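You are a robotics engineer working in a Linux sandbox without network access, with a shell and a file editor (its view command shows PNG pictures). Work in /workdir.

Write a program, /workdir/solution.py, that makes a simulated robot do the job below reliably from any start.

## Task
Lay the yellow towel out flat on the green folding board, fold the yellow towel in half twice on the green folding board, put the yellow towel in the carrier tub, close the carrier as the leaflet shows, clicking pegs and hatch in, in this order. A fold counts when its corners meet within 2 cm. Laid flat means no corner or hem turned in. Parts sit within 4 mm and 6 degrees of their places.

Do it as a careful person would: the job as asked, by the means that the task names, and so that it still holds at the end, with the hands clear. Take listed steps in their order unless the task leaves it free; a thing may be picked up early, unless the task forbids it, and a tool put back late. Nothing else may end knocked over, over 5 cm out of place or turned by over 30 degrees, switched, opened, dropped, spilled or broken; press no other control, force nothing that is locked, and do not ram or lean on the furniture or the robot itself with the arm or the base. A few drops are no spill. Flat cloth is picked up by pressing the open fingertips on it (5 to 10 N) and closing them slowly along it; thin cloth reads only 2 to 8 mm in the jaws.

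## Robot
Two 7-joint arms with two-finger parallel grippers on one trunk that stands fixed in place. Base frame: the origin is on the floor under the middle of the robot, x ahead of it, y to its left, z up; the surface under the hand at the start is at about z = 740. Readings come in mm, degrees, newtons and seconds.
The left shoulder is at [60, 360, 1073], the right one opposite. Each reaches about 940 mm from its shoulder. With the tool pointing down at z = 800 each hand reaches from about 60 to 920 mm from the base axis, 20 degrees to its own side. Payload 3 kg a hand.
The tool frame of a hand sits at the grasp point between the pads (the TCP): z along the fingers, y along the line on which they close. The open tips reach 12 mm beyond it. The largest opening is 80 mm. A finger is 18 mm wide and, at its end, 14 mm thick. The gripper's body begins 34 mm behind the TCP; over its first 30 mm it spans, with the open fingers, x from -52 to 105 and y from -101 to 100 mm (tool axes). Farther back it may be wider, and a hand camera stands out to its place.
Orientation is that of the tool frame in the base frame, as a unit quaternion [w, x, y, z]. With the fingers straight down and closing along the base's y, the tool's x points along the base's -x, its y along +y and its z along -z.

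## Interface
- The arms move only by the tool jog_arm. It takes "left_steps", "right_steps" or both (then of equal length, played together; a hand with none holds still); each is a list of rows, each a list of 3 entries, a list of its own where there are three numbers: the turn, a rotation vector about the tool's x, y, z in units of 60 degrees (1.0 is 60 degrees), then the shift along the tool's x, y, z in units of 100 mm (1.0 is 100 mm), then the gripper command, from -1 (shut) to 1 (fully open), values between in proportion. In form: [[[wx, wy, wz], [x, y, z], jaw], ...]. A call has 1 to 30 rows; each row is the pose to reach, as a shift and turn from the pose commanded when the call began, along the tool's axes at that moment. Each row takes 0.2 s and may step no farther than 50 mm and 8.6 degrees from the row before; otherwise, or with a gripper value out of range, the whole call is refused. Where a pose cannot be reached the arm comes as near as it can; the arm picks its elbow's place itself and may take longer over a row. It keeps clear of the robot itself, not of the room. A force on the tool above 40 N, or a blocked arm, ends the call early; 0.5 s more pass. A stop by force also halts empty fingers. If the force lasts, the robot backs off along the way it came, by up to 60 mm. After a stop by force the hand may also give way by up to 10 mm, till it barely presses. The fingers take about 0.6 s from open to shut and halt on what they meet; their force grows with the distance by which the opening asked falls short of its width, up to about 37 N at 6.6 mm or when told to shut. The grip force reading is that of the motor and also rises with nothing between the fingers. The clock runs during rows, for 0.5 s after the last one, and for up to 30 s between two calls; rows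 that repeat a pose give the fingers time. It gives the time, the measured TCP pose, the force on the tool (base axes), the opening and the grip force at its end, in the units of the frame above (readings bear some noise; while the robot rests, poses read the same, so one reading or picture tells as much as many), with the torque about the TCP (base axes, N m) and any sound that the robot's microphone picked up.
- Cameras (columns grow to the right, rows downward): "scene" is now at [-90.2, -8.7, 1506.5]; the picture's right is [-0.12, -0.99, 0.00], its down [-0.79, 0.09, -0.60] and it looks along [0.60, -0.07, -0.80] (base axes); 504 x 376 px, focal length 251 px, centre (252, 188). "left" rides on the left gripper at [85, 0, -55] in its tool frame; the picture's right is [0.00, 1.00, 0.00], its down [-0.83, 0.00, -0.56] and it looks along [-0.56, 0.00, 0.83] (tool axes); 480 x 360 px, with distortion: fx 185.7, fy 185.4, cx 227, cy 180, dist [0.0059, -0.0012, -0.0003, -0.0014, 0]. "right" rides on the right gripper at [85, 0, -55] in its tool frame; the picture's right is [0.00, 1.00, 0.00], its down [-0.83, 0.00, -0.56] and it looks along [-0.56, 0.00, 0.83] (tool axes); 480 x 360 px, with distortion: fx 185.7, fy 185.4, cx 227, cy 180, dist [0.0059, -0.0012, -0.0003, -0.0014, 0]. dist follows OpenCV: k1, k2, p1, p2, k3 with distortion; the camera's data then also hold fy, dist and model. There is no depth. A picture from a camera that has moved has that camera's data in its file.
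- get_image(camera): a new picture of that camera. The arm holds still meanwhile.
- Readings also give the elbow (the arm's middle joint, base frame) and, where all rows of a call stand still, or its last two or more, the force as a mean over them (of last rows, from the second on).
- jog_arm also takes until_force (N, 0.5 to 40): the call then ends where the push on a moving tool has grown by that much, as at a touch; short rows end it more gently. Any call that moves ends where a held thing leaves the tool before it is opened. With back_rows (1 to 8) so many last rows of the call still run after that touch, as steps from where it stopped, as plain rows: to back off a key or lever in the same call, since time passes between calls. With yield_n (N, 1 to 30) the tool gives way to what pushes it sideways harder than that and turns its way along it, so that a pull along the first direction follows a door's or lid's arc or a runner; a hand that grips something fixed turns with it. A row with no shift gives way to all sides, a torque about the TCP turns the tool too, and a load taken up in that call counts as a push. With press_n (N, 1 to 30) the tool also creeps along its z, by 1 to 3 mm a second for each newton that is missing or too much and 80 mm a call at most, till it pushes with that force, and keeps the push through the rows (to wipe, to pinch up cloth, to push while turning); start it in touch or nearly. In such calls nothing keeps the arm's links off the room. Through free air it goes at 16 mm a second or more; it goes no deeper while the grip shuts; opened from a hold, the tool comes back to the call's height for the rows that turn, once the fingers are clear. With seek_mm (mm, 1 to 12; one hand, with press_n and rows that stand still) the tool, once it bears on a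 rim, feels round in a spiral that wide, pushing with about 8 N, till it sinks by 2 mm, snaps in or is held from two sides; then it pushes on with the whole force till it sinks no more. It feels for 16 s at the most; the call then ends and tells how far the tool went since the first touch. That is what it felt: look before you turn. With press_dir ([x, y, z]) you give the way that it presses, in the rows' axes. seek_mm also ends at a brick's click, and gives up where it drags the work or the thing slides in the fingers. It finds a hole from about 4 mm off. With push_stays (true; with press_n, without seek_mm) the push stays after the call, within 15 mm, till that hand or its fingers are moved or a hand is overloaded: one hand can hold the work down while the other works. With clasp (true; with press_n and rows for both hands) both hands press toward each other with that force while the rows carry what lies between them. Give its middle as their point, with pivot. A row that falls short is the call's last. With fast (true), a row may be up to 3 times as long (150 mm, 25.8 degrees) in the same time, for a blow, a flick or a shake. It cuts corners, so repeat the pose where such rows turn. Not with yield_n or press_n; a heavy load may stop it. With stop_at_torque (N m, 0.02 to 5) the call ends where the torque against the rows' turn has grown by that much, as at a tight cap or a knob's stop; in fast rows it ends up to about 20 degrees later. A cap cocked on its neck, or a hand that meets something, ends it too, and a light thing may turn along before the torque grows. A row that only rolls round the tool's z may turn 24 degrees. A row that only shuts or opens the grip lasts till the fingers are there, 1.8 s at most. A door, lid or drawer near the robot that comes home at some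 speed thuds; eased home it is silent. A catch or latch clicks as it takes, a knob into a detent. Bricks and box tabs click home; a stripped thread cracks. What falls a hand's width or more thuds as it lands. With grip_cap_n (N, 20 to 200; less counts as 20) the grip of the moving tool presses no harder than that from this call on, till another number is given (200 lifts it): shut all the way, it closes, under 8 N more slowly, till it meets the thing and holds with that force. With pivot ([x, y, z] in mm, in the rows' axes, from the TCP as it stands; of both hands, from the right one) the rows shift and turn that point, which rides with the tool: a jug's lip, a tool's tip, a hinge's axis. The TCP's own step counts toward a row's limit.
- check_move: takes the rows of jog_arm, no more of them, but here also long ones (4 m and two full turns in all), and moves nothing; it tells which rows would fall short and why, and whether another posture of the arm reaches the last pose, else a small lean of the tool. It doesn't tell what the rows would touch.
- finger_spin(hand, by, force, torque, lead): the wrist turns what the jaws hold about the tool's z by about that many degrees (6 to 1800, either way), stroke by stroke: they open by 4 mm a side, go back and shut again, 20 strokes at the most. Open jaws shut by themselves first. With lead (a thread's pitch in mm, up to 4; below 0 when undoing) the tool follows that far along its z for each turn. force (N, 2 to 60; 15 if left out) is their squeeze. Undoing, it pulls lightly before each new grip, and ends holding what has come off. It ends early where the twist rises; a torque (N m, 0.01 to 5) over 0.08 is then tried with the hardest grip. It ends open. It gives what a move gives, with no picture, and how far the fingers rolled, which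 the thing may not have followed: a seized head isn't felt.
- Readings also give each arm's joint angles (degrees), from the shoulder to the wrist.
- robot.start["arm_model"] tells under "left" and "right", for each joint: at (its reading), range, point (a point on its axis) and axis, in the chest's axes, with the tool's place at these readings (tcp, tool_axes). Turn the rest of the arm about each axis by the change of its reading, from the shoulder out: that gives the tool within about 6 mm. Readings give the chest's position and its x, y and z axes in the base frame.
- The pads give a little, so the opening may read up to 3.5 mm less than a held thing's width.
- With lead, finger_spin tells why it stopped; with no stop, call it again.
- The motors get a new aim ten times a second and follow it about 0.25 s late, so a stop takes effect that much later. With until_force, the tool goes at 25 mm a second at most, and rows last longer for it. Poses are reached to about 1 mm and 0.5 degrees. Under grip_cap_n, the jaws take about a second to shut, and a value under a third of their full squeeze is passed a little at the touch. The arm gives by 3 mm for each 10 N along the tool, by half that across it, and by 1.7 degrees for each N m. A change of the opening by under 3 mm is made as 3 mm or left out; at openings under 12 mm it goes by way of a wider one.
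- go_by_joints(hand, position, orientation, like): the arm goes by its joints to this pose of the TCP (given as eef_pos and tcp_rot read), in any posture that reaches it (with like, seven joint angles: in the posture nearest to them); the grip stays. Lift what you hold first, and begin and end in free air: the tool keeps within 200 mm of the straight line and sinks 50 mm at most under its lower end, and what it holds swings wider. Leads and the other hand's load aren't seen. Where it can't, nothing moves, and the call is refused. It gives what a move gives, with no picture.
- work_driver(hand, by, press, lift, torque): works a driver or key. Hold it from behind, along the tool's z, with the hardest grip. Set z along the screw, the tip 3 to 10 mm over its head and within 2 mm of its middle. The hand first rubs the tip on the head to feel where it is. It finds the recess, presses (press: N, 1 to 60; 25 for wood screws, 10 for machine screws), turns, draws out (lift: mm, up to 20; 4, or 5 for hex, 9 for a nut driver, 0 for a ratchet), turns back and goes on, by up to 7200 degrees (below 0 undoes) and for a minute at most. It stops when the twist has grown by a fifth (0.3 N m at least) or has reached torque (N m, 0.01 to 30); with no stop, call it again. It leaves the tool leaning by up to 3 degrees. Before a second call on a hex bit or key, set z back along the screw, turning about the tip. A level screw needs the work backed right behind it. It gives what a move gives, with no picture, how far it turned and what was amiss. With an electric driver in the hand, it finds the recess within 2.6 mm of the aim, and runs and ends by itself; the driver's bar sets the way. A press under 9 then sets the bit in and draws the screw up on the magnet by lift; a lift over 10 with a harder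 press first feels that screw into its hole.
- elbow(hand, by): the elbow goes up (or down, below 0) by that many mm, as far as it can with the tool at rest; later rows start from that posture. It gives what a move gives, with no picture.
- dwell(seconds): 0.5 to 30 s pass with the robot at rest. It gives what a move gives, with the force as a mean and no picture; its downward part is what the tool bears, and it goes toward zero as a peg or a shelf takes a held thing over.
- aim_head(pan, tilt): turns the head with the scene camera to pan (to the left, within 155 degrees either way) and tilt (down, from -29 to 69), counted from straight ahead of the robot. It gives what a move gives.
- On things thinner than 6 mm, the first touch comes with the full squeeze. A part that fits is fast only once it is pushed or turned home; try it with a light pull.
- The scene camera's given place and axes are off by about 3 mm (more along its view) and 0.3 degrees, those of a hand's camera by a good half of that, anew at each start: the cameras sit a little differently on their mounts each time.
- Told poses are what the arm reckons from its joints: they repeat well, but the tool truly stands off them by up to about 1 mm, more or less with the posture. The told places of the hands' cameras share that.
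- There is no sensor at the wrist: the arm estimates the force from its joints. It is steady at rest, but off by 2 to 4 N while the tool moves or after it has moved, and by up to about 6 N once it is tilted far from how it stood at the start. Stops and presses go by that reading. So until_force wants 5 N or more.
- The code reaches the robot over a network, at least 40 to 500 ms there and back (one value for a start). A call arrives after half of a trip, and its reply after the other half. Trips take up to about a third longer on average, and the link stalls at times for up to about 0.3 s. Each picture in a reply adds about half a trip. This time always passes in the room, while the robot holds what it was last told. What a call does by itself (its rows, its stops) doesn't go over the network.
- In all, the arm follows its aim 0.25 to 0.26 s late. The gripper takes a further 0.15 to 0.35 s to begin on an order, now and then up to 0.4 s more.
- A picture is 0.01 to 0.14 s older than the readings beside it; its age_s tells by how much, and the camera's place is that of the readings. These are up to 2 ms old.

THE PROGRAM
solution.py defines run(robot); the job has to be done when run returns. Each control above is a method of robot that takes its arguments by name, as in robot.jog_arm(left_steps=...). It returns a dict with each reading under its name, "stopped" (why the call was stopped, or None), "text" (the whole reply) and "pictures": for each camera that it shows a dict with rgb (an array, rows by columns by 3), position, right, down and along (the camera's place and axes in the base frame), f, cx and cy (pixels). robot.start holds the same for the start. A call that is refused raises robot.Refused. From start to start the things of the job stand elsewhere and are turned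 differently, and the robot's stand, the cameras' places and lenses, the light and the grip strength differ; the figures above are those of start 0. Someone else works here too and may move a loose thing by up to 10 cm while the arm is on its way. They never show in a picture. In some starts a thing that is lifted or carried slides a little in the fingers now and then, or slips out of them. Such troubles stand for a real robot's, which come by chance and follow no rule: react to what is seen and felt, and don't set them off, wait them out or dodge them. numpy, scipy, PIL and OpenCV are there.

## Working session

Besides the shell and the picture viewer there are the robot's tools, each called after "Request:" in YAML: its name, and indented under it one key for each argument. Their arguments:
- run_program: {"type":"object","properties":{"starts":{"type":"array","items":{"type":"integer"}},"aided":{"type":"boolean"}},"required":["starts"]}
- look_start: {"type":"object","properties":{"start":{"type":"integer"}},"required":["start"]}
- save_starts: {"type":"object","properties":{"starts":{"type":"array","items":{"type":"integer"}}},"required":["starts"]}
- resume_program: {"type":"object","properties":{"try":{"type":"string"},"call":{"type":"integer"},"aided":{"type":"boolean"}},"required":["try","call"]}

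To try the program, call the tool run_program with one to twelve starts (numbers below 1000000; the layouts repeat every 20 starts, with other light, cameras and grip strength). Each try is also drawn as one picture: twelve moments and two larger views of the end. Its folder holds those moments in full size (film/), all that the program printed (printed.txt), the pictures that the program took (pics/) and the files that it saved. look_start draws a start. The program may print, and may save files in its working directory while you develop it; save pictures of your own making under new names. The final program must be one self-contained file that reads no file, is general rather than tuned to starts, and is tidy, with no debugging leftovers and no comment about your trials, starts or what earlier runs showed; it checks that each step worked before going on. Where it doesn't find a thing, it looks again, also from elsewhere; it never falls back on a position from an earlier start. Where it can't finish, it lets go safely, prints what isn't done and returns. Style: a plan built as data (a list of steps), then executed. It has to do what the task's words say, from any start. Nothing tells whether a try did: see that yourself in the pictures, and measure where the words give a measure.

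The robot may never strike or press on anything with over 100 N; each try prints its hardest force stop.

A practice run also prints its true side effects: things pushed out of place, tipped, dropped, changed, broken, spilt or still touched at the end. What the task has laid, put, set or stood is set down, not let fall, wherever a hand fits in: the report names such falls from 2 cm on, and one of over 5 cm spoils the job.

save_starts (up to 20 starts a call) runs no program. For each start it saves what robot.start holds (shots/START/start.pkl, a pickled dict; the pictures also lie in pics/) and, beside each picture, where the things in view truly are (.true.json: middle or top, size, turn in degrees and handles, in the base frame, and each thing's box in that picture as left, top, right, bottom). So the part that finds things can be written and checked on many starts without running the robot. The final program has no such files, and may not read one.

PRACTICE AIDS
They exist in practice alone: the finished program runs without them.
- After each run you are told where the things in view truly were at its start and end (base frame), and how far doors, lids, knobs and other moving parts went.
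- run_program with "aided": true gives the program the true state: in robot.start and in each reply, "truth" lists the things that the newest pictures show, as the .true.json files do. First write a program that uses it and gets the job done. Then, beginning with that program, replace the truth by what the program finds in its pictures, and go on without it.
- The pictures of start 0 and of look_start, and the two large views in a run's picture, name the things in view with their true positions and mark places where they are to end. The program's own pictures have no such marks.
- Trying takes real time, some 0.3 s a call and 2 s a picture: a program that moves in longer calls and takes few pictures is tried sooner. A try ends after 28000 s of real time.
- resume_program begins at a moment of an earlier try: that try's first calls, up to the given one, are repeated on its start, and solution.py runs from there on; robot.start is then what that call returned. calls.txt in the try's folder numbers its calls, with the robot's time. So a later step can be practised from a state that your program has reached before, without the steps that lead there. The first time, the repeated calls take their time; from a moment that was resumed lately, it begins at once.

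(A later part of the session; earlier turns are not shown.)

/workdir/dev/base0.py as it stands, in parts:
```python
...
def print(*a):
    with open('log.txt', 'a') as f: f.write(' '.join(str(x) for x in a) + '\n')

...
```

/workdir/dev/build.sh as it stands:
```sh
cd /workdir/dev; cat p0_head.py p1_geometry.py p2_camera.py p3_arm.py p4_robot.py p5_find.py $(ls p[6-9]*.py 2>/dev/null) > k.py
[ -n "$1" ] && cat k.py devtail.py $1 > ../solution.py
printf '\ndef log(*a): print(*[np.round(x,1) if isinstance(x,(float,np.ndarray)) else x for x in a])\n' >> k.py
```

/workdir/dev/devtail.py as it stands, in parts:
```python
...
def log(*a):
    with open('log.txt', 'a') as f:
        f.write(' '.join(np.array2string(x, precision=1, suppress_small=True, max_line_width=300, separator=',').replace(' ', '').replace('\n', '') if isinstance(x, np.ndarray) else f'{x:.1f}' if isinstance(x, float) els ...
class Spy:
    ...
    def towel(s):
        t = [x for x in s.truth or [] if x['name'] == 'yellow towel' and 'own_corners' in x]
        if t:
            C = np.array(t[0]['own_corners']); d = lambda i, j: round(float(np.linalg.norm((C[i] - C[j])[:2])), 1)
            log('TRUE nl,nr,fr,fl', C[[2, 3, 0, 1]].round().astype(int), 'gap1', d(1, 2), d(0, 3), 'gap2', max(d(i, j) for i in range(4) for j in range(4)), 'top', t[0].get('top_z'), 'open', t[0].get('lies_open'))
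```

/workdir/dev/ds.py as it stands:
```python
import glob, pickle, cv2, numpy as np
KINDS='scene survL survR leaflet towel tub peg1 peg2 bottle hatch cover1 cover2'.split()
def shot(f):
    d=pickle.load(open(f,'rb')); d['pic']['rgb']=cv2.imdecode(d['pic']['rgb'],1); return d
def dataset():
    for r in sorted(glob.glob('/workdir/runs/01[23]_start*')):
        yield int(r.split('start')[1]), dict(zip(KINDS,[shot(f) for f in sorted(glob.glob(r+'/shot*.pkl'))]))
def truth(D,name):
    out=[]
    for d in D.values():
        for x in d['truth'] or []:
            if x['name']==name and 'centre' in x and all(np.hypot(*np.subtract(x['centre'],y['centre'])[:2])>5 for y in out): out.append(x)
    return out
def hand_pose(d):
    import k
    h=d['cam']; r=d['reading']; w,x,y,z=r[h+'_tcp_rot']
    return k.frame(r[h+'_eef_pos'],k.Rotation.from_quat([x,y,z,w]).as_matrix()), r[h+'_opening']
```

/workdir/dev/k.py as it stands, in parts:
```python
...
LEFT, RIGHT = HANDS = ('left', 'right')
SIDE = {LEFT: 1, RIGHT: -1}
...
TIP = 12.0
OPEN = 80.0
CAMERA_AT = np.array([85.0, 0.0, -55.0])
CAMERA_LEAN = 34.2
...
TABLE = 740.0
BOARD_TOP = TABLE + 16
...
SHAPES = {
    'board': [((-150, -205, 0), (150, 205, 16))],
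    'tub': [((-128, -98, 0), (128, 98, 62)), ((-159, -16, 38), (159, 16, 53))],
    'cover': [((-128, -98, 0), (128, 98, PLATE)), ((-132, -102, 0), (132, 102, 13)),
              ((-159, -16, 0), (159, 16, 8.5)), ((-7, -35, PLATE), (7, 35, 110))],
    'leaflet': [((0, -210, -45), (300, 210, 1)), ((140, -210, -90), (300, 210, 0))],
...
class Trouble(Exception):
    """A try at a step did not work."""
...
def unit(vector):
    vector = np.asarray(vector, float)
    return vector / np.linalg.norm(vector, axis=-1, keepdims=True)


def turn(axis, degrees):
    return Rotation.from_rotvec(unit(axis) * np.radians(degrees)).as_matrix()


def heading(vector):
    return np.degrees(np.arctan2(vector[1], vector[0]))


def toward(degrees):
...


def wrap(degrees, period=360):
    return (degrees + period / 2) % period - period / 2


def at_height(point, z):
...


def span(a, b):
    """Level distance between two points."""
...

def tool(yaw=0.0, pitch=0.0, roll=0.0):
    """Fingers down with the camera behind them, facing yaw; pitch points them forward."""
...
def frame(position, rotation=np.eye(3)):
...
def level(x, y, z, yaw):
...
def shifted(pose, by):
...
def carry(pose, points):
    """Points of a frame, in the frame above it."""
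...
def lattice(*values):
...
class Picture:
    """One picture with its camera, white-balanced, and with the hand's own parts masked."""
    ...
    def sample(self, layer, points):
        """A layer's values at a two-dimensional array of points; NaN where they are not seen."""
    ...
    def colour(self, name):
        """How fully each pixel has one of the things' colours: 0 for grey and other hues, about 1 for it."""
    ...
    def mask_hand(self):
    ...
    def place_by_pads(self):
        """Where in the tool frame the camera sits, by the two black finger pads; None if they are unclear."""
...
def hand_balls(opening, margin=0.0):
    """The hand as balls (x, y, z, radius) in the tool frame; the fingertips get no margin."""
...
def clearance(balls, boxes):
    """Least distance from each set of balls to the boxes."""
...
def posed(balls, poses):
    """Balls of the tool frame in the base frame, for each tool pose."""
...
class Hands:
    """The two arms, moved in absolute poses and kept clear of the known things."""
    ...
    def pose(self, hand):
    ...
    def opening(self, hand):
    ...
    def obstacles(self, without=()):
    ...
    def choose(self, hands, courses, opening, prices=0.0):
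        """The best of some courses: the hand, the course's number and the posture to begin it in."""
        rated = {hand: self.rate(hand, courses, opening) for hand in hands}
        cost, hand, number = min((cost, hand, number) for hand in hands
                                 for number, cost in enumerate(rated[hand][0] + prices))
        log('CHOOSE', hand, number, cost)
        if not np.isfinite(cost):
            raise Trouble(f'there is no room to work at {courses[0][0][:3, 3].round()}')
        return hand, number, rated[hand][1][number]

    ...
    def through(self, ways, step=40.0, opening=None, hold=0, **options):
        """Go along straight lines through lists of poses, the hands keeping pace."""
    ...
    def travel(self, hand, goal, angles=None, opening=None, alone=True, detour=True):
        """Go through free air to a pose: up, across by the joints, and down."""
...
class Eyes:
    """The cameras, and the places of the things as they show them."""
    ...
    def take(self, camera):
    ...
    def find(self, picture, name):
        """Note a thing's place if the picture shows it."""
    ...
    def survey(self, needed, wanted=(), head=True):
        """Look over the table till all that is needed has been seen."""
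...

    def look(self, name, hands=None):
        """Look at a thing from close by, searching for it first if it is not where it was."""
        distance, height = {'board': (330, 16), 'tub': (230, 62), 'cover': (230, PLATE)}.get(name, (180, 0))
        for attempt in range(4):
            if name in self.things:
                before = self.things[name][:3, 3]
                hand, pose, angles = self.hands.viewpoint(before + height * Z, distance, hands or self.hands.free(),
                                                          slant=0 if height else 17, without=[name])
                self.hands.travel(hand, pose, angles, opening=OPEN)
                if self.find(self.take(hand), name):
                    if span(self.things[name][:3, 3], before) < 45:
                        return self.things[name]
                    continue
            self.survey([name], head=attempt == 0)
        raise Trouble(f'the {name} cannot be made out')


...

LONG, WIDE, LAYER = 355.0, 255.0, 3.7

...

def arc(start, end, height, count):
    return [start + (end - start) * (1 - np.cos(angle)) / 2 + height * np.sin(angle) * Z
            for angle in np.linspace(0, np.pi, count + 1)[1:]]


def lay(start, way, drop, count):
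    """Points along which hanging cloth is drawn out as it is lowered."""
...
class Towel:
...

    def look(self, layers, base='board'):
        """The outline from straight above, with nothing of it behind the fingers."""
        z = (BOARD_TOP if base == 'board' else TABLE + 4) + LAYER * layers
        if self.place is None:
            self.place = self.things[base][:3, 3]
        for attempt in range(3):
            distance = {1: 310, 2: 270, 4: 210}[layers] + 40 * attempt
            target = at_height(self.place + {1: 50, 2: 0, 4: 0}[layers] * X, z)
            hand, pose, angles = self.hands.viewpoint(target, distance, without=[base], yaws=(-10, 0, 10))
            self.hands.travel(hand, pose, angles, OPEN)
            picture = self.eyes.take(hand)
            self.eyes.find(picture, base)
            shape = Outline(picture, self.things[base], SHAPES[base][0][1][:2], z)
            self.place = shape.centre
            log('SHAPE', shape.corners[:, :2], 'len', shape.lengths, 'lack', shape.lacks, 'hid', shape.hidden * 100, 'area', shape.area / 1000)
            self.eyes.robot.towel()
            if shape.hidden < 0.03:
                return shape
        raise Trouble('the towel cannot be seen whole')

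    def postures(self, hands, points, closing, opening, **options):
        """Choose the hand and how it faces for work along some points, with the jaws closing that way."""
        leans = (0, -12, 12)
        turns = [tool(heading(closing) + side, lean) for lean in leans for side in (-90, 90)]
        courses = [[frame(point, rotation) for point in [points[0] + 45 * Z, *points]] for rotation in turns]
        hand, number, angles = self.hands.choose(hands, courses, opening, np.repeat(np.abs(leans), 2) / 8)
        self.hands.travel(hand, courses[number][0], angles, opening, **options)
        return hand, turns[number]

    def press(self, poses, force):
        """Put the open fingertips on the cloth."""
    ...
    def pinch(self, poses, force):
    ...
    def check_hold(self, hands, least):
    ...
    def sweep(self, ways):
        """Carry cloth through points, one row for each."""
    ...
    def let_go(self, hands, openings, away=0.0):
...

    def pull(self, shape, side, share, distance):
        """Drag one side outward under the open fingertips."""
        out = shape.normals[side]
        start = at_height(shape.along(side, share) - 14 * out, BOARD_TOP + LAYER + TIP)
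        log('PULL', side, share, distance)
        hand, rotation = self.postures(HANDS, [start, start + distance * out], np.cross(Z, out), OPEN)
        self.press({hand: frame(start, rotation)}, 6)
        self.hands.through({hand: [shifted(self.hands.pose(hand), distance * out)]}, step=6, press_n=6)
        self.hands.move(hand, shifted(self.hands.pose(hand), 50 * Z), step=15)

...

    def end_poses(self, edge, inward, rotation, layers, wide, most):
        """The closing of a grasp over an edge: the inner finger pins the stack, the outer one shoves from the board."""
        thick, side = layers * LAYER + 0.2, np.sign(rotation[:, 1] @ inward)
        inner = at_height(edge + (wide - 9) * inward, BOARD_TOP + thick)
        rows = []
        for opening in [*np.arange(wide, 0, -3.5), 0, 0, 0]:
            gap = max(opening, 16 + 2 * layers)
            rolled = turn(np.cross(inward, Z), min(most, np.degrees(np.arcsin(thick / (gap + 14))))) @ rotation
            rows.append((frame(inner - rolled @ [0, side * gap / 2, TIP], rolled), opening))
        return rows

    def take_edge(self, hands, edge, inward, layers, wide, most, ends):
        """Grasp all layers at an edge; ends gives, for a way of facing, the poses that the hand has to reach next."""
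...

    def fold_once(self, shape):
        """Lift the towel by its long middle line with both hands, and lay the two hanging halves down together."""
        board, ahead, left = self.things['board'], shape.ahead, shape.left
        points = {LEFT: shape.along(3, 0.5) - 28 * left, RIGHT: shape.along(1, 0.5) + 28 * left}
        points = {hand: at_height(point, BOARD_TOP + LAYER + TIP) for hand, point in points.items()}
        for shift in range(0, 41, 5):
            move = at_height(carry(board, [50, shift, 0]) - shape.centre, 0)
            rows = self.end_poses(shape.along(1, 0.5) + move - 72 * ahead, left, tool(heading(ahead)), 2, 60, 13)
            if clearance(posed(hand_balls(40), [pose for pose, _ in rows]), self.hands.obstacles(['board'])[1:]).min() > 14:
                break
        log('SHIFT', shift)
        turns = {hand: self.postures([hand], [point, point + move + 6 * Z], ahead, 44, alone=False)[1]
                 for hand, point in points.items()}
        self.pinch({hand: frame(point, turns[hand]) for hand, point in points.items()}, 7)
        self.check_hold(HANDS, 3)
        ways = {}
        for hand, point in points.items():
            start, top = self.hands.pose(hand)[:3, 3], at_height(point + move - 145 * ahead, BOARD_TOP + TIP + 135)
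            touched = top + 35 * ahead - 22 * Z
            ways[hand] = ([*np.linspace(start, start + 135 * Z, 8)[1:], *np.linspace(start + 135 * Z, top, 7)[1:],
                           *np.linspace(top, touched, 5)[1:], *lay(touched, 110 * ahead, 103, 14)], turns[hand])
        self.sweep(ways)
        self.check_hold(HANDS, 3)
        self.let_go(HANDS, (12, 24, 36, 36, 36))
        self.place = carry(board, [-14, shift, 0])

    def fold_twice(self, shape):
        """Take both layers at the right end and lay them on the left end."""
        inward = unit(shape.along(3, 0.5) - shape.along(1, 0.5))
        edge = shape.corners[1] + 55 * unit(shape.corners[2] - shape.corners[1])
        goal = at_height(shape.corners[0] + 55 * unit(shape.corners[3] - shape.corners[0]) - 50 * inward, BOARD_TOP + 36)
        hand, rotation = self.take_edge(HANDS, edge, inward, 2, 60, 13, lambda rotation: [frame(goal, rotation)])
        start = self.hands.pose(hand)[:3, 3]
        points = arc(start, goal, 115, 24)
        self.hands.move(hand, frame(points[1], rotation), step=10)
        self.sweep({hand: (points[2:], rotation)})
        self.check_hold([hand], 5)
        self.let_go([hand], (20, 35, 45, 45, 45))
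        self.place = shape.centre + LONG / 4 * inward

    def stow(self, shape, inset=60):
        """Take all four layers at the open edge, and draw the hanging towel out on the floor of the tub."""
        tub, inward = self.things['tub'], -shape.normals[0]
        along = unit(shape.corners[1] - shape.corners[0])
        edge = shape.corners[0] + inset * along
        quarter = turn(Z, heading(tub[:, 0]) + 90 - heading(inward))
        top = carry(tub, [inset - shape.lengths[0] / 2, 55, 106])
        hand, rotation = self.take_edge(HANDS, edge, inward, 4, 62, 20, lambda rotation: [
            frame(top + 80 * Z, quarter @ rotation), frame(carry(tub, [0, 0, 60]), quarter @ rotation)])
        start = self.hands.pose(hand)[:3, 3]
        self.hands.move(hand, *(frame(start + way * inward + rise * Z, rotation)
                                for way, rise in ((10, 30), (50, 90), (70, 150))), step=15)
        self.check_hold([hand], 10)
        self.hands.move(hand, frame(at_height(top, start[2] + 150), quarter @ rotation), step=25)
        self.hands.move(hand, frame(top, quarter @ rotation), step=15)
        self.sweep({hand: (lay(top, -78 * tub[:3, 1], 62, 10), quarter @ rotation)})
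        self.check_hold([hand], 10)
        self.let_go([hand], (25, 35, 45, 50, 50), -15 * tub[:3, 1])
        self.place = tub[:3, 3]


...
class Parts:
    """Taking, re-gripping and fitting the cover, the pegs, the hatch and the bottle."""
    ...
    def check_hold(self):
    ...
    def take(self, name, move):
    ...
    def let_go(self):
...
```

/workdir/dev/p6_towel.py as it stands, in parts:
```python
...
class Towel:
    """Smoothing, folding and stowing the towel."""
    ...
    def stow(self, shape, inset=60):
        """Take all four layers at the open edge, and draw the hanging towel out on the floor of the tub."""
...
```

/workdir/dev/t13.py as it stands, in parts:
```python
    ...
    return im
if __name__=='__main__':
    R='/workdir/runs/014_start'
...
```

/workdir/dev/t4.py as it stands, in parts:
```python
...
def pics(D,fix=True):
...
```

View /workdir/v/a.png

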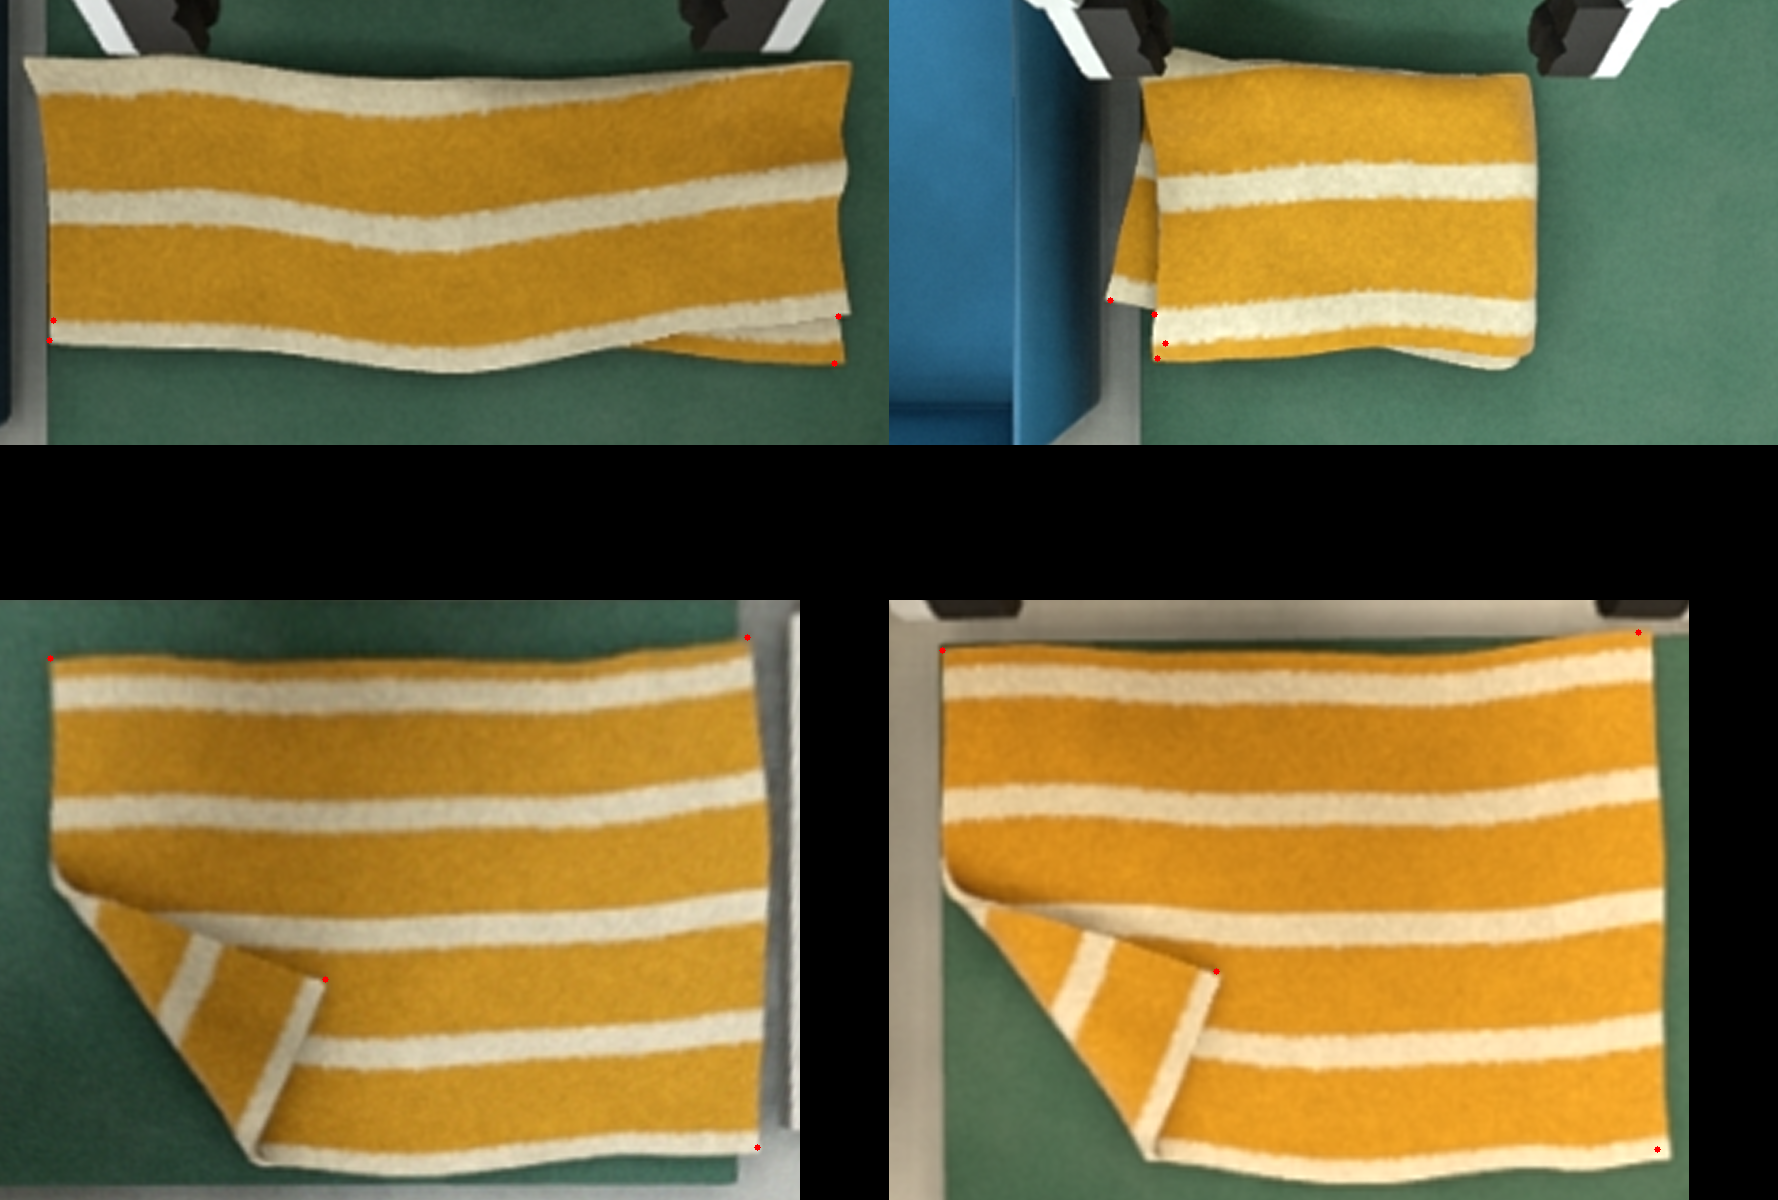

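```bash
cd /workdir/dev; cat t4.py; cat > t14.py <<'EOF'
import ds, k, numpy as np, cv2
from t4 import pics
for n,D in ds.dataset():
    P=pics(D); p=P['towel']; b=ds.truth(D,'green folding board')[0]; B=k.level(*b['centre'][:2],740,b['yaw']+90)
    st=np.arange(-260,260.,2); loc=k.lattice(st,st,[20]).reshape(len(st),len(st),3); g=k.carry(B,loc)
    y=p.sample(p.colour('yellow'),g); red=p.sample(p.rgb[...,0],g); c0=p.sample(p.chroma[...,0],g); c1=p.sample(p.chroma[...,1],g)
    inb=(np.abs(loc[...,:2])<[140,195]).all(-1); core=y>0.7; r0=np.median(red[core])
    er=lambda m:cv2.erode(m.astype(np.uint8),np.ones((3,3)))>0
    w=er(inb&(red>0.7*r0)&(c1>-0.5)); gr=er(inb&(red<0.5*r0)); t=(np.abs(loc[...,1])>212)&(np.abs(loc[...,1])<230)&(np.abs(loc[...,0])<150)&(np.abs(c0)<0.1)&(np.abs(c1)<0.1)
    f=lambda m:'%5.2f(%4.2f) %5.2f %5.2f(%4.2f)'%(np.median(red[m])/r0,np.std(red[m])/r0,np.median(c0[m]),np.median(c1[m]),np.std(c1[m]))
    print(n,int(r0),'W',f(w),' T',f(t),' G',f(gr)[:10],' Y',f(er(core)))
EOF
python3 t14.py 2>&1 | tail -22
```

```text
from ds import *; from k import *; from vt import save; import k as K
np.set_printoptions(precision=1,suppress=True,linewidth=200)
def pics(D,fix=True):
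    P={};white={};mount={h:[] for h in HANDS}
    for k,d in D.items():
        c=d['cam']; p=P[k]=Picture(d['pic'],white.get(c),*(hand_pose(d) if c in HANDS else ())); white[c]=p.white
        if c in HANDS:
            m=p.place_by_pads()
            if m is not None: mount[c].append(m)
            p.mask_hand()
    for k,d in D.items():
        c=d['cam']
        if c in HANDS and mount[c]:
            P[k].shift=np.median(mount[c],0)-CAMERA_AT
            if fix: P[k].position+=P[k].hand[:3,:3]@P[k].shift
    return P
def err(pose,t,per=180):
    if pose is None: return 'None %.2f'%K.LASTSCORE[0]
    return '(%4.1f %4.1f %4.1f %4.1f|%.1f)'%(*(pose[:2,3]-t['centre'][:2]),pose[2,3]-740,wrap(heading(pose[:,0])-t['yaw']-90,per),K.LASTSCORE[0])
def draw(p,pose,edges,im=None,z=2):
    if im is None: im=cv2.resize((p.rgb*p.white-4).clip(0,255).astype(np.uint8),None,fx=z,fy=z,interpolation=cv2.INTER_CUBIC)
    for u in p.project(carry(pose,edges[:,:3])): cv2.circle(im,tuple(((u+.5)*z-.5).round().astype(int).tolist()),1,(255,0,255),-1)
    return im
21 181 W  1.12(0.09)  0.06 -0.12(0.03)  T  0.96(0.26) -0.00  0.00(0.02)  G  0.40(0.05  Y  1.00(0.10)  0.33 -1.28(0.09)
28 168 W  1.13(0.12)  0.07 -0.13(0.04)  T  0.71(0.22) -0.01  0.01(0.02)  G  0.37(0.08  Y  1.00(0.11)  0.35 -1.32(0.11)
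107 198 W  1.13(0.15)  0.06 -0.14(0.04)  T  1.25(0.29) -0.00  0.01(0.02)  G  0.43(0.03  Y  1.00(0.16)  0.34 -1.30(0.12)
132 168 W  1.13(0.15)  0.08 -0.14(0.04)  T  0.99(0.29) -0.00  0.00(0.02)  G  0.42(0.07  Y  1.01(0.15)  0.35 -1.26(0.14)
153 176 W  1.11(0.08)  0.06 -0.11(0.03)  T  0.97(0.17) -0.01  0.02(0.01)  G  0.33(0.06  Y  1.01(0.08)  0.33 -1.25(0.08)
175 163 W  1.12(0.08)  0.06 -0.11(0.03)  T  0.94(0.19) -0.01  0.02(0.01)  G  0.40(0.05  Y  1.00(0.10)  0.34 -1.31(0.10)
198 177 W  1.13(0.12)  0.07 -0.13(0.04)  T  0.59(0.25) -0.01  0.01(0.02)  G  0.36(0.08  Y  1.01(0.11)  0.34 -1.25(0.11)
219 159 W  1.14(0.11)  0.06 -0.12(0.03)  T  0.72(0.23)  0.00 -0.00(0.02)  G  0.44(0.04  Y  1.00(0.11)  0.35 -1.33(0.11)
23 197 W  1.10(0.08)  0.05 -0.10(0.04)  T  0.95(0.17) -0.01  0.02(0.01)  G  0.42(0.03  Y  1.00(0.08)  0.32 -1.31(0.09)
44 176 W  1.11(0.09)  0.06 -0.12(0.04)  T  0.99(0.26) -0.01  0.01(0.01)  G  0.39(0.06  Y  1.00(0.10)  0.34 -1.28(0.10)
65 141 W  1.15(0.17)  0.08 -0.14(0.04)  T  1.16(0.32) -0.00  0.01(0.02)  G  0.36(0.07  Y  1.00(0.16)  0.37 -1.35(0.15)
86 184 W  1.13(0.12)  0.06 -0.12(0.04)  T  1.12(0.28) -0.01  0.01(0.01)  G  0.41(0.06  Y  1.00(0.12)  0.34 -1.29(0.10)
```

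```bash
cd /workdir/dev; cp p6_towel.py old_p6.txt; python3 - <<'EOF'
s=open('p6_towel.py').read()
a=s.index('LONG, WIDE, LAYER'); b=s.index('def arc(')
s=s[:a]+'''LONG, WIDE, LAYER = 350.0, 258.0, 3.7
HEM, STRIPE, STRIPE_PITCH = 11.0, 16.0, 60.0
INNER_SURPLUS = 20.0


def tip(points, direction):
    """The corner of a patch that juts out farthest in a direction."""
    depths = points @ direction
    return points[depths > depths.max() - 4].mean(0) + 3.5 * direction


class Outline:
    """The towel from above. Sides: near, right, far, left; corner i begins side i, counter-clockwise."""

    def __init__(self, picture, base, half, z):
        """base is the frame of the dark thing on which the towel lies, half its half sizes."""
        steps = np.arange(-320.0, 320.0)
        local = lattice(steps, steps, [z - base[2, 3]]).reshape(len(steps), len(steps), 3)
        grid = carry(base, local)
        yellow, red, warmth = (picture.sample(layer, grid) for layer in
                               (picture.colour('yellow'), picture.rgb[..., 0], picture.chroma @ [1, -1]))
        core = cv2.morphologyEx((yellow > 0.62).astype(np.uint8), cv2.MORPH_OPEN, np.ones((4, 4)))
        if core.sum() < 4000:
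            raise Trouble('the towel is not to be seen')
        red = np.nan_to_num(red)
        red *= cv2.blur(core.astype(np.float32), (91, 91)) / (cv2.blur(red * core, (91, 91)) + 1e-3)
        beside = (cv2.dilate(core, np.ones((29, 1))) > 0) & (warmth > 0.09)
        cloth = (core > 0) | (red > 0.68) & (beside | (np.abs(local[..., :2]) < np.subtract(half, 5)).all(-1))
        cloth = cv2.morphologyEx(cloth.astype(np.uint8), cv2.MORPH_OPEN, np.ones((5, 5)))
        _, labels = cv2.connectedComponents(cv2.morphologyEx(cloth, cv2.MORPH_CLOSE, np.ones((9, 7))))
        mask = (labels == np.bincount(labels[core > 0]).argmax()).astype(np.uint8)
        rim = tuple(max(cv2.findContours(mask, cv2.RETR_EXTERNAL, cv2.CHAIN_APPROX_NONE)[0], key=len)[:, 0, ::-1].T)
        self.points, self.yellow, self.rim = grid[mask > 0], core[mask > 0] > 0, grid[rim]
        self.hidden = (cv2.dilate(np.isnan(yellow).astype(np.uint8), np.ones((7, 7)))[rim] > 0).mean()
        shade = cv2.morphologyEx(cv2.blur(red, (5, 5)), cv2.MORPH_BLACKHAT, np.ones((1, 31)))
        shade = np.clip(shade - 0.08, 1e-6, None) * cv2.erode(mask, np.ones((15, 15)))
        self.ridge = np.tensordot(shade, grid, 2) / max(shade.sum(), 1e-9)
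        yaw = heading(base[:, 0])
        yaw += wrap(cv2.minAreaRect(self.rim[:, :2].astype(np.float32))[2] - yaw, 90)
        self.normals = np.array([toward(yaw + 180 + 90 * side) for side in range(4)])
        self.ahead, self.left = self.normals[2:]
        self.diagonals = unit(self.normals + np.roll(self.normals, 1, 0))
        self.corners = np.array([tip(self.points, diagonal) for diagonal in self.diagonals])
        self.blunt = (self.points @ self.diagonals.T > (self.corners * self.diagonals).sum(1) - 20).sum(0) / 400
        self.centre = self.corners.mean(0)

    def lengths(self):
        return np.linalg.norm(np.roll(self.corners, -1, 0) - self.corners, axis=1)

    def along(self, side, share):
        return self.corners[side] * (1 - share) + self.corners[(side + 1) % 4] * share

    def flap(self):
        """For a corner that is turned in: where it lies and where it belongs. None if there is none."""
        corner = self.blunt.argmax()
        proper = self.corners[corner - 1] + self.corners[corner - 3] - self.corners[corner - 2]
        if self.blunt[corner] < 1.5 or np.linalg.norm(self.rim - proper, axis=1).min() < 14:
            return None
        normals = np.array([turn(Z, slant) @ self.diagonals[corner] for slant in range(-33, 34)])
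        depths = (self.rim - proper) @ normals.T
        crease = (depths > depths.max(0) - 4).sum(0).argmax()
        return proper + 2 * depths[:, crease].max() * normals[crease], proper

    def hem(self, end):
        """How far ahead the white hem of the upper layer lies at the left (0) or right (1) near corner."""
        inside = (self.corners[end] - self.points) @ self.normals[3 - 2 * end]
        strip = (inside > 8) & (inside < 30)
        depths = self.points[strip] @ self.ahead
        edges = depths.min() + np.arange(-4, 40, 0.5)
        behind = depths - edges[:, None]
        white = (behind - HEM) % STRIPE_PITCH > STRIPE_PITCH - STRIPE
        return edges[((white != self.yellow[strip]) * ((behind > 0) & (behind < 90))).sum(1).argmax()]

    def lower_corners(self):
        """The near corners of the lower layer, by its yellow margin."""
        return np.array([tip(self.points[self.yellow], diagonal) for diagonal in self.diagonals[:2]])

    def upper_corners(self):
        """The near corners of the upper layer, as far out as the cloth reaches beside its hem."""
        corners = []
        for end, out in enumerate((self.left, -self.left)):
            edge = self.hem(end)
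            beside = self.points[np.abs(self.points @ self.ahead - edge - 6) < 3]
            corners.append(edge * self.ahead + np.percentile(beside @ out, 99.8) * out + self.centre[2] * Z)
        return np.array(corners)


'''+s[b:]
a=s.index('    def look(self'); b=s.index('    def postures')
s=s[:a]+'''    def look(self, layers, base='board'):
        """The outline from straight above, with nothing of it behind the fingers."""
        z = (BOARD_TOP if base == 'board' else TABLE + 4) + LAYER * layers
        if self.place is None:
            self.place = self.things[base][:3, 3]
        for attempt in range(3):
            eye = at_height(self.place, z + {1: 280, 2: 220, 4: 200}[layers] + 40 * attempt)
            views = [frame(eye - rotation @ CAMERA_AT, rotation)
                     for rotation in (tool(0, lean - CAMERA_LEAN) for lean in (17, 25, 33))]
            hand, number, angles = self.hands.choose(HANDS, [[view] for view in views], OPEN, np.arange(3) / 3)
            self.hands.travel(hand, views[number], angles, OPEN)
            picture = self.eyes.take(hand)
            self.eyes.find(picture, base)
            shape = Outline(picture, self.things[base], SHAPES[base][0][1][:2], z)
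            self.place = shape.centre
            log('SHAPE', shape.corners[:, :2].round().astype(int), 'len', shape.lengths().round().astype(int), 'blunt', shape.blunt, 'hid', shape.hidden * 100, 'area', len(shape.points) / 1000)
            self.eyes.robot.towel()
            if shape.hidden < 0.02:
                return shape
        raise Trouble('the towel cannot be seen whole')

'''+s[b:]
a=s.index('    def pull(self'); b=s.index('    def end_poses')
s=s[:a]+'''    def drag(self, ways, opening, layers):
        """Slide the top layer under the fingertips; each way is a start, a shift and how the jaws lie."""
        poses, shifts = {}, {}
        for hands, (start, shift, closing) in ways.items():
            start = at_height(start, BOARD_TOP + layers * LAYER + TIP)
            hand, rotation = self.postures(hands, [start, start + shift], closing, opening, alone=len(ways) == 1)
            poses[hand], shifts[hand] = frame(start, rotation), shift
        self.press(poses, 6)
        self.hands.through({hand: [shifted(self.hands.pose(hand), shifts[hand])] for hand in poses}, step=5, press_n=6)
        self.hands.through({hand: [shifted(self.hands.pose(hand), 45 * Z)] for hand in poses}, step=15)

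    def pull(self, shape, side, share, distance):
        """Drag a part of one side outward."""
        out = shape.normals[side]
        log('PULL', side, share, distance)
        self.drag({HANDS: (shape.along(side, share) - 14 * out, distance * out, np.cross(Z, out))}, OPEN, 1)

    def turn_out(self, point, proper):
        """Pinch a corner that is turned in and lay it in its place."""
        out = unit(proper - point)
        start = at_height(point + 16 * out, BOARD_TOP + 2 * LAYER + TIP)
        way = proper - point - 32 * out
        log('FLAP', point, proper)
        hand, rotation = self.postures(HANDS, [start, start + way + 10 * Z], out, 34)
        self.pinch({hand: frame(start, rotation)}, 6)
        start = self.hands.pose(hand)[:3, 3]
        if self.hands.opening(hand) > 1.2:
            rises = ((0, 25), (0.5, 55), (1, 10))
            self.hands.through({hand: [frame(start + share * way + rise * Z, rotation) for share, rise in rises]}, step=15)
        self.let_go([hand], [40] * 4, 10 * out)

    def smooth(self, shape, short):
        """Draw out the rucks across the side that falls most short of its length."""
        side = short.argmax()
        before, after = (side - 1) % 4, (side + 1) % 4
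        lags = {end: (shape.corners[other] - shape.corners[corner]) @ shape.normals[end]
                for end, corner, other in ((before, side, side - 1), (after, after, side - 2))}
        if short[side - 2] > 15 or max(lags.values()) < 4:
            end = max(lags, key=lambda end: (shape.ridge - shape.centre) @ shape.normals[end])
        else:
            end = max(lags, key=lags.get)
        if short[side - 2] > 15:
            self.pull(shape, end, 0.5, short[side - 2])
        else:
            share = 60 / shape.lengths()[end]
            self.pull(shape, end, share if end == after else 1 - share, short[side] + 2)

    def lay_flat(self):
        for _ in range(9):
            shape = self.look(1)
            flap, short = shape.flap(), np.array([LONG, WIDE, LONG, WIDE]) - shape.lengths()
            local = carry(np.linalg.inv(self.things['board']), shape.corners)[:, :2]
            room = np.subtract(SHAPES['board'][0][1][:2], 3)
            inward = np.clip(-room - local.min(0), 0, None) - np.clip(local.max(0) - room, 0, None)
            if flap:
                self.turn_out(*flap)
            elif short.max() > 6:
                self.smooth(shape, short)
            elif np.abs(inward).max() > 6:
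                shift = self.things['board'][:3, :2] @ (inward + 6 * np.sign(inward))
                log('SHIFT', shift)
                self.drag({(hand,): (shape.along(side, 0.5) - 22 * shape.normals[side], shift, shape.ahead)
                           for hand, side in ((LEFT, 3), (RIGHT, 1))}, OPEN, 1)
            else:
                return shape
        raise Trouble('the towel does not come to lie flat')

'''+s[b:]
a=s.index('    def fold_once'); b=s.index('    def stow')
s=s[:a]+'''    def fold_once(self, shape):
        """Lift the towel by its long middle line with both hands, and lay the two hanging halves down together.

        The upper half is taken a little short, so that the corners of the lower half stay in sight.
        """
        board, ahead, left = self.things['board'], shape.ahead, shape.left
        points = {LEFT: shape.along(3, 0.5) - 28 * left, RIGHT: shape.along(1, 0.5) + 28 * left}
        points = {hand: at_height(point - 7 * ahead, BOARD_TOP + LAYER + TIP) for hand, point in points.items()}
        for shift in range(-10, 41, 5):
            move = at_height(carry(board, [50, shift, 0]) - shape.centre, 0)
            rows = self.end_poses(shape.along(1, 0.5) + move - 72 * ahead, left, tool(heading(ahead)), 2, 60, 13)
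            if clearance(posed(hand_balls(40), [pose for pose, _ in rows]), self.hands.obstacles(['board'])[1:]).min() > 14:
                break
        log('SHIFT', shift)
        turns = {hand: self.postures([hand], [point, point + move + 6 * Z], ahead, 44, alone=False)[1]
                 for hand, point in points.items()}
        self.pinch({hand: frame(point, turns[hand]) for hand, point in points.items()}, 7)
        self.check_hold(HANDS, 3)
        ways = {}
        for hand, point in points.items():
            start = self.hands.pose(hand)[:3, 3]
            top = at_height(point + move - 138 * ahead + 1.5 * SIDE[hand] * left, BOARD_TOP + TIP + 142)
            touched = top + 35 * ahead - 29 * Z
            ways[hand] = ([*np.linspace(start, start + 142 * Z, 8)[1:], *np.linspace(start + 142 * Z, top, 7)[1:],
                           *np.linspace(top, touched, 5)[1:], *lay(touched, 110 * ahead, 103, 14)], turns[hand])
        self.sweep(ways)
        self.check_hold(HANDS, 3)
        self.let_go(HANDS, (12, 24, 36, 36, 36))
        self.place = carry(board, [-14, shift, 0])

    def even_up(self):
        """Slide the corners of the upper layer onto those of the lower one.

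        The upper layer will be the inner one of the next fold and come out too long; half of that is shared out now.
        """
        shape = self.look(2)
        lower = shape.lower_corners()
        for _ in range(4):
            upper = shape.upper_corners()
            across = ((upper - lower) @ shape.left).sum()
            backs = (upper - lower) @ shape.ahead
            log('LAYERS lower', lower[:, :2], 'upper', upper[:, :2], 'across', across, 'backs', backs)
            if abs(across - INNER_SURPLUS / 2) < 3.5 and np.abs(backs).max() < 4:
                return shape, lower
            self.drag({(hand,): (corner + 32 * shape.ahead - 30 * SIDE[hand] * shape.left,
                                 (INNER_SURPLUS / 2 - across) * shape.left - back * shape.ahead, shape.ahead)
                       for hand, corner, back in zip(HANDS, upper, backs)}, 16, 2)
            shape = self.look(2)
        raise Trouble('the corners of the first fold do not meet')

    def fold_twice(self, shape, lower):
        """Take both layers at the right end and lay them on the left end."""
        inward = unit(lower[0] - lower[1])
        edge = lower[1] + 55 * unit(shape.corners[2] - lower[1])
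        goal = at_height(lower[0] + 55 * np.cross(inward, Z) - 42 * inward, BOARD_TOP + 36)
        hand, rotation = self.take_edge(HANDS, edge, inward, 2, 60, 13, lambda rotation: [frame(goal, rotation)])
        start = self.hands.pose(hand)[:3, 3]
        points = arc(start, goal, 115, 24)
        self.hands.move(hand, frame(points[1], rotation), step=10)
        self.sweep({hand: (points[2:], rotation)})
        self.check_hold([hand], 5)
        self.let_go([hand], (20, 35, 45, 45, 45))
        self.place = shape.centre + LONG / 4 * inward

'''+s[b:]
s=s.replace("shape.lengths[0]","shape.lengths()[0]")
open('p6_towel.py','w').write(s)
s=open('p4_robot.py').read()
s=s.replace("        log('CHOOSE', hand, number, cost)\n","        if cost > 1.5: log('CHOOSE', hand, number, cost)\n")
open('p4_robot.py','w').write(s)
s=open('devtail.py').read()
s=s.replace("log('TRUE nl,nr,fr,fl', C[[2, 3, 0, 1]].round().astype(int), 'gap1', d(1, 2), d(0, 3), 'gap2', max(d(i, j) for i in range(4) for j in range(4)), 'top', t[0].get('top_z'), 'open', t[0].get('lies_open'))",
"g = max(d(i, j) for i in range(4) for j in range(4)); I = lambda v: v.round().astype(int)\n            if g < 80: log('   TRUE4 BL', I(C[1]), 'TL', I(C[2] - C[1]), 'TR', I(C[3] - C[1]), 'BR', I(C[0] - C[1]), 'GAP', g)\n            elif d(1, 2) < 80: log('   TRUE2 B', I(C[[1, 0], :2]), 'T-B', I((C[[2, 3]] - C[[1, 0]])[:, :2]))\n            else: log('   TRUE1', I(C[[2, 3, 0, 1], :2]))")
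open('devtail.py','w').write(s)
EOF
sh build.sh; cat > t15.py <<'EOF'
import ds, k, numpy as np, glob, sys
from k import *
np.set_printoptions(precision=0,suppress=True,linewidth=200)
def shots(run):
    white={};mount={h:[] for h in HANDS}; out=[]
    for f in sorted(glob.glob(glob.glob('/workdir/runs/'+run)[0]+'/shot*.pkl')):
        d=ds.shot(f); c=d['cam']; p=Picture(d['pic'],white.get(c),*(ds.hand_pose(d) if c in HANDS else ())); white[c]=p.white
        if c in HANDS:
            m=p.place_by_pads() if p.opening>79 else None
            if m is not None: mount[c].append(m)
            p.mask_hand()
            if mount[c]: p.position+=p.hand[:3,:3]@(np.median(mount[c],0)-CAMERA_AT)
        out.append((int(f[-7:-4]),p,d))
    return out
def tr(d,name,key='centre'):
    return ([x for x in d['truth'] or [] if x['name']==name and key in x] or [None])[0]
if __name__=='__main__':
  for run in ('014_start0','014_start1','014_start2'):
    S=shots(run); b=[tr(d,'green folding board') for _,_,d in S]; b=[x for x in b if x][0]; B=level(*b['centre'][:2],740,b['yaw']+90)
    for n,p,d in S[3:24]:
        t=tr(d,'yellow towel','own_corners')
        if not t: continue
        C=np.array(t['own_corners'])[[2,3,0,1]]; two=span(C[0],C[3])<60
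        if span(C[0],C[1])<80: continue
        o=Outline(p,B,(150,205),756+3.7*(1+two))
        if o.hidden>0.025: continue
        f=o.flap()
        if two: print(run,n,'lower',(o.lower_corners()-C[[3,2]])[:,:2].ravel(),'upper',(o.upper_corners()-C[[0,1]])[:,:2].ravel())
        else: print(run[4:],n,(o.corners-C)[:,:2].ravel(),(o.blunt*10).round(),f and (f[0]-C[0])[:2],len(o.points)//100,(o.ridge-o.centre)[:2])
EOF
python3 t15.py
```

```text
start0 37 [-90.  39.  -3.  -3.  -4.  -1.   1.  -2.] [25. 10. 15. 11.] [-57. 117.] 847 [-53.  94.]
start0 72 [-91.  38.  -3.  -2.  -5.  -1.  -0.  -2.] [25. 10. 13. 11.] [-54. 117.] 843 [-57.  95.]
start1 14 [-89.  40.  -2.  -4.   1.  -4.  -0.  -3.] [23. 10. 13. 11.] [-1. -3.] 714 [-26. -40.]
start1 29 [-89.  41.  -1.  -3.   1. -13.  -0.  -3.] [24. 11. 12. 11.] [-14.  13.] 822 [-41. 102.]
start1 44 [-89.  41.  -2.  -1.   2.  -1.  -1.  -2.] [25. 11. 11. 11.] [-6. -0.] 837 [-38. 105.]
start1 60 [-71.  29.  -2.  -0.   1.  -1.  -1.  -2.] [36. 11. 11. 11.] [-3. -6.] 856 [-65. 122.]
start1 77 [-2. -2. -1. -0.  2. -1. -0. -3.] [11. 11. 11. 11.] None 903 [-3. -1.]
014_start1 98 lower [ 3. -2.  1. -1.] upper [-3.  0. -3. -5.]
start2 11 [-91.  42.  -3.  -0.   0.  -3.   1.  -3.] [23. 11. 11. 13.] [-1.  5.] 717 [-22. -42.]
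start2 26 [-87.  42.   0.   4.  -1.   7.   1.   1.] [27. 12. 13. 11.] [-2.  7.] 823 [-76.  92.]
start2 100 [ -2.   4.  -4.  20. -12.   6.   1.   1.] [10. 20. 16. 11.] [  13. -305.] 893 [ -6. -16.]
```

```bash
cd /workdir/dev; python3 - <<'EOF'
s=open('p6_towel.py').read()
a=s.index("        if self.blunt[corner] < 1.5"); b=s.index("    def hem(")
s=s[:a]+'''        distances = np.linalg.norm(self.rim - proper, axis=1)
        if self.blunt[corner] < 1.5 or distances.min() < 14:
            return None
        inward = unit(self.rim[distances < distances.min() + 6].mean(0) - proper)
        return proper + 2 * distances.min() * inward, proper

'''+s[b:]
s=s.replace("+ 3.5 * direction","+ 2.5 * direction")
open('p6_towel.py','w').write(s)
EOF
sh build.sh; python3 t15.py | cut -c1-100
cat > d2.py <<'EOF'
def run(robot):
    robot = Spy(robot)
    H = Hands(robot); E = Eyes(robot, H); T = Towel(H, E); P = Parts(H, E)
    try:
        E.survey(['board', 'tub', 'cover'], ['leaflet', 'peg-block', 'bottle-block', 'hatch', 'bottle', 'peg near', 'peg far'])
        s = T.lay_flat()
        log('== FOLD1'); T.fold_once(s)
        s, lower = T.even_up()
        log('== FOLD2'); T.fold_twice(s, lower)
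        E.look('tub')
        s = T.look(4)
        log('== STOW', robot.n); T.stow(s)
        s = T.look(4, 'tub')
    except Exception:
        log(traceback.format_exc()[-400:])
EOF
sh build.sh d2.py
```

```text
start0 37 [-89.  38.  -2.  -2.  -5.  -0.   1.  -3.] [28. 12. 17. 12.] [-10.  -3.] 847 [-53.  94.]
start0 72 [-90.  37.  -3.  -2.  -6.  -1.  -1.  -3.] [28. 12. 14. 12.] [-8. -4.] 843 [-57.  95.]
start1 14 [-89.  40.  -2.  -4.   0.  -3.  -1.  -4.] [27. 11. 13. 11.] [ -1. -10.] 714 [-26. -40.]
start1 29 [-88.  40.  -0.  -2.   0. -13.  -1.  -4.] [28. 12. 14. 12.] [-16.   6.] 822 [-41. 102.]
start1 44 [-88.  40.  -1.   0.   1.  -0.  -1.  -2.] [27. 13. 13. 12.] [-7. -8.] 837 [-38. 105.]
start1 60 [-71.  28.  -1.   0.   1.  -0.  -2.  -3.] [41. 13. 12. 12.] [ 5. -3.] 856 [-65. 122.]
start1 77 [-1. -3. -1.  0.  1. -0. -1. -4.] [11. 13. 13. 12.] None 903 [-3. -1.]
014_start1 98 lower [ 4. -3.  2. -0.] upper [-3.  0. -3. -5.]
start2 11 [-91.  41.  -2.   1.  -0.  -2.   0.  -4.] [27. 11. 11. 14.] [-2. -5.] 717 [-22. -42.]
start2 26 [-87.  41.   1.   5.  -2.   8.   0.   0.] [30. 13. 14. 12.] [-4. -1.] 823 [-76.  92.]
start2 100 [ -1.   3.  -3.  21. -13.   7.   0.  -0.] [11. 21. 18. 12.] [  42. -299.] 893 [ -6. -16.]
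```

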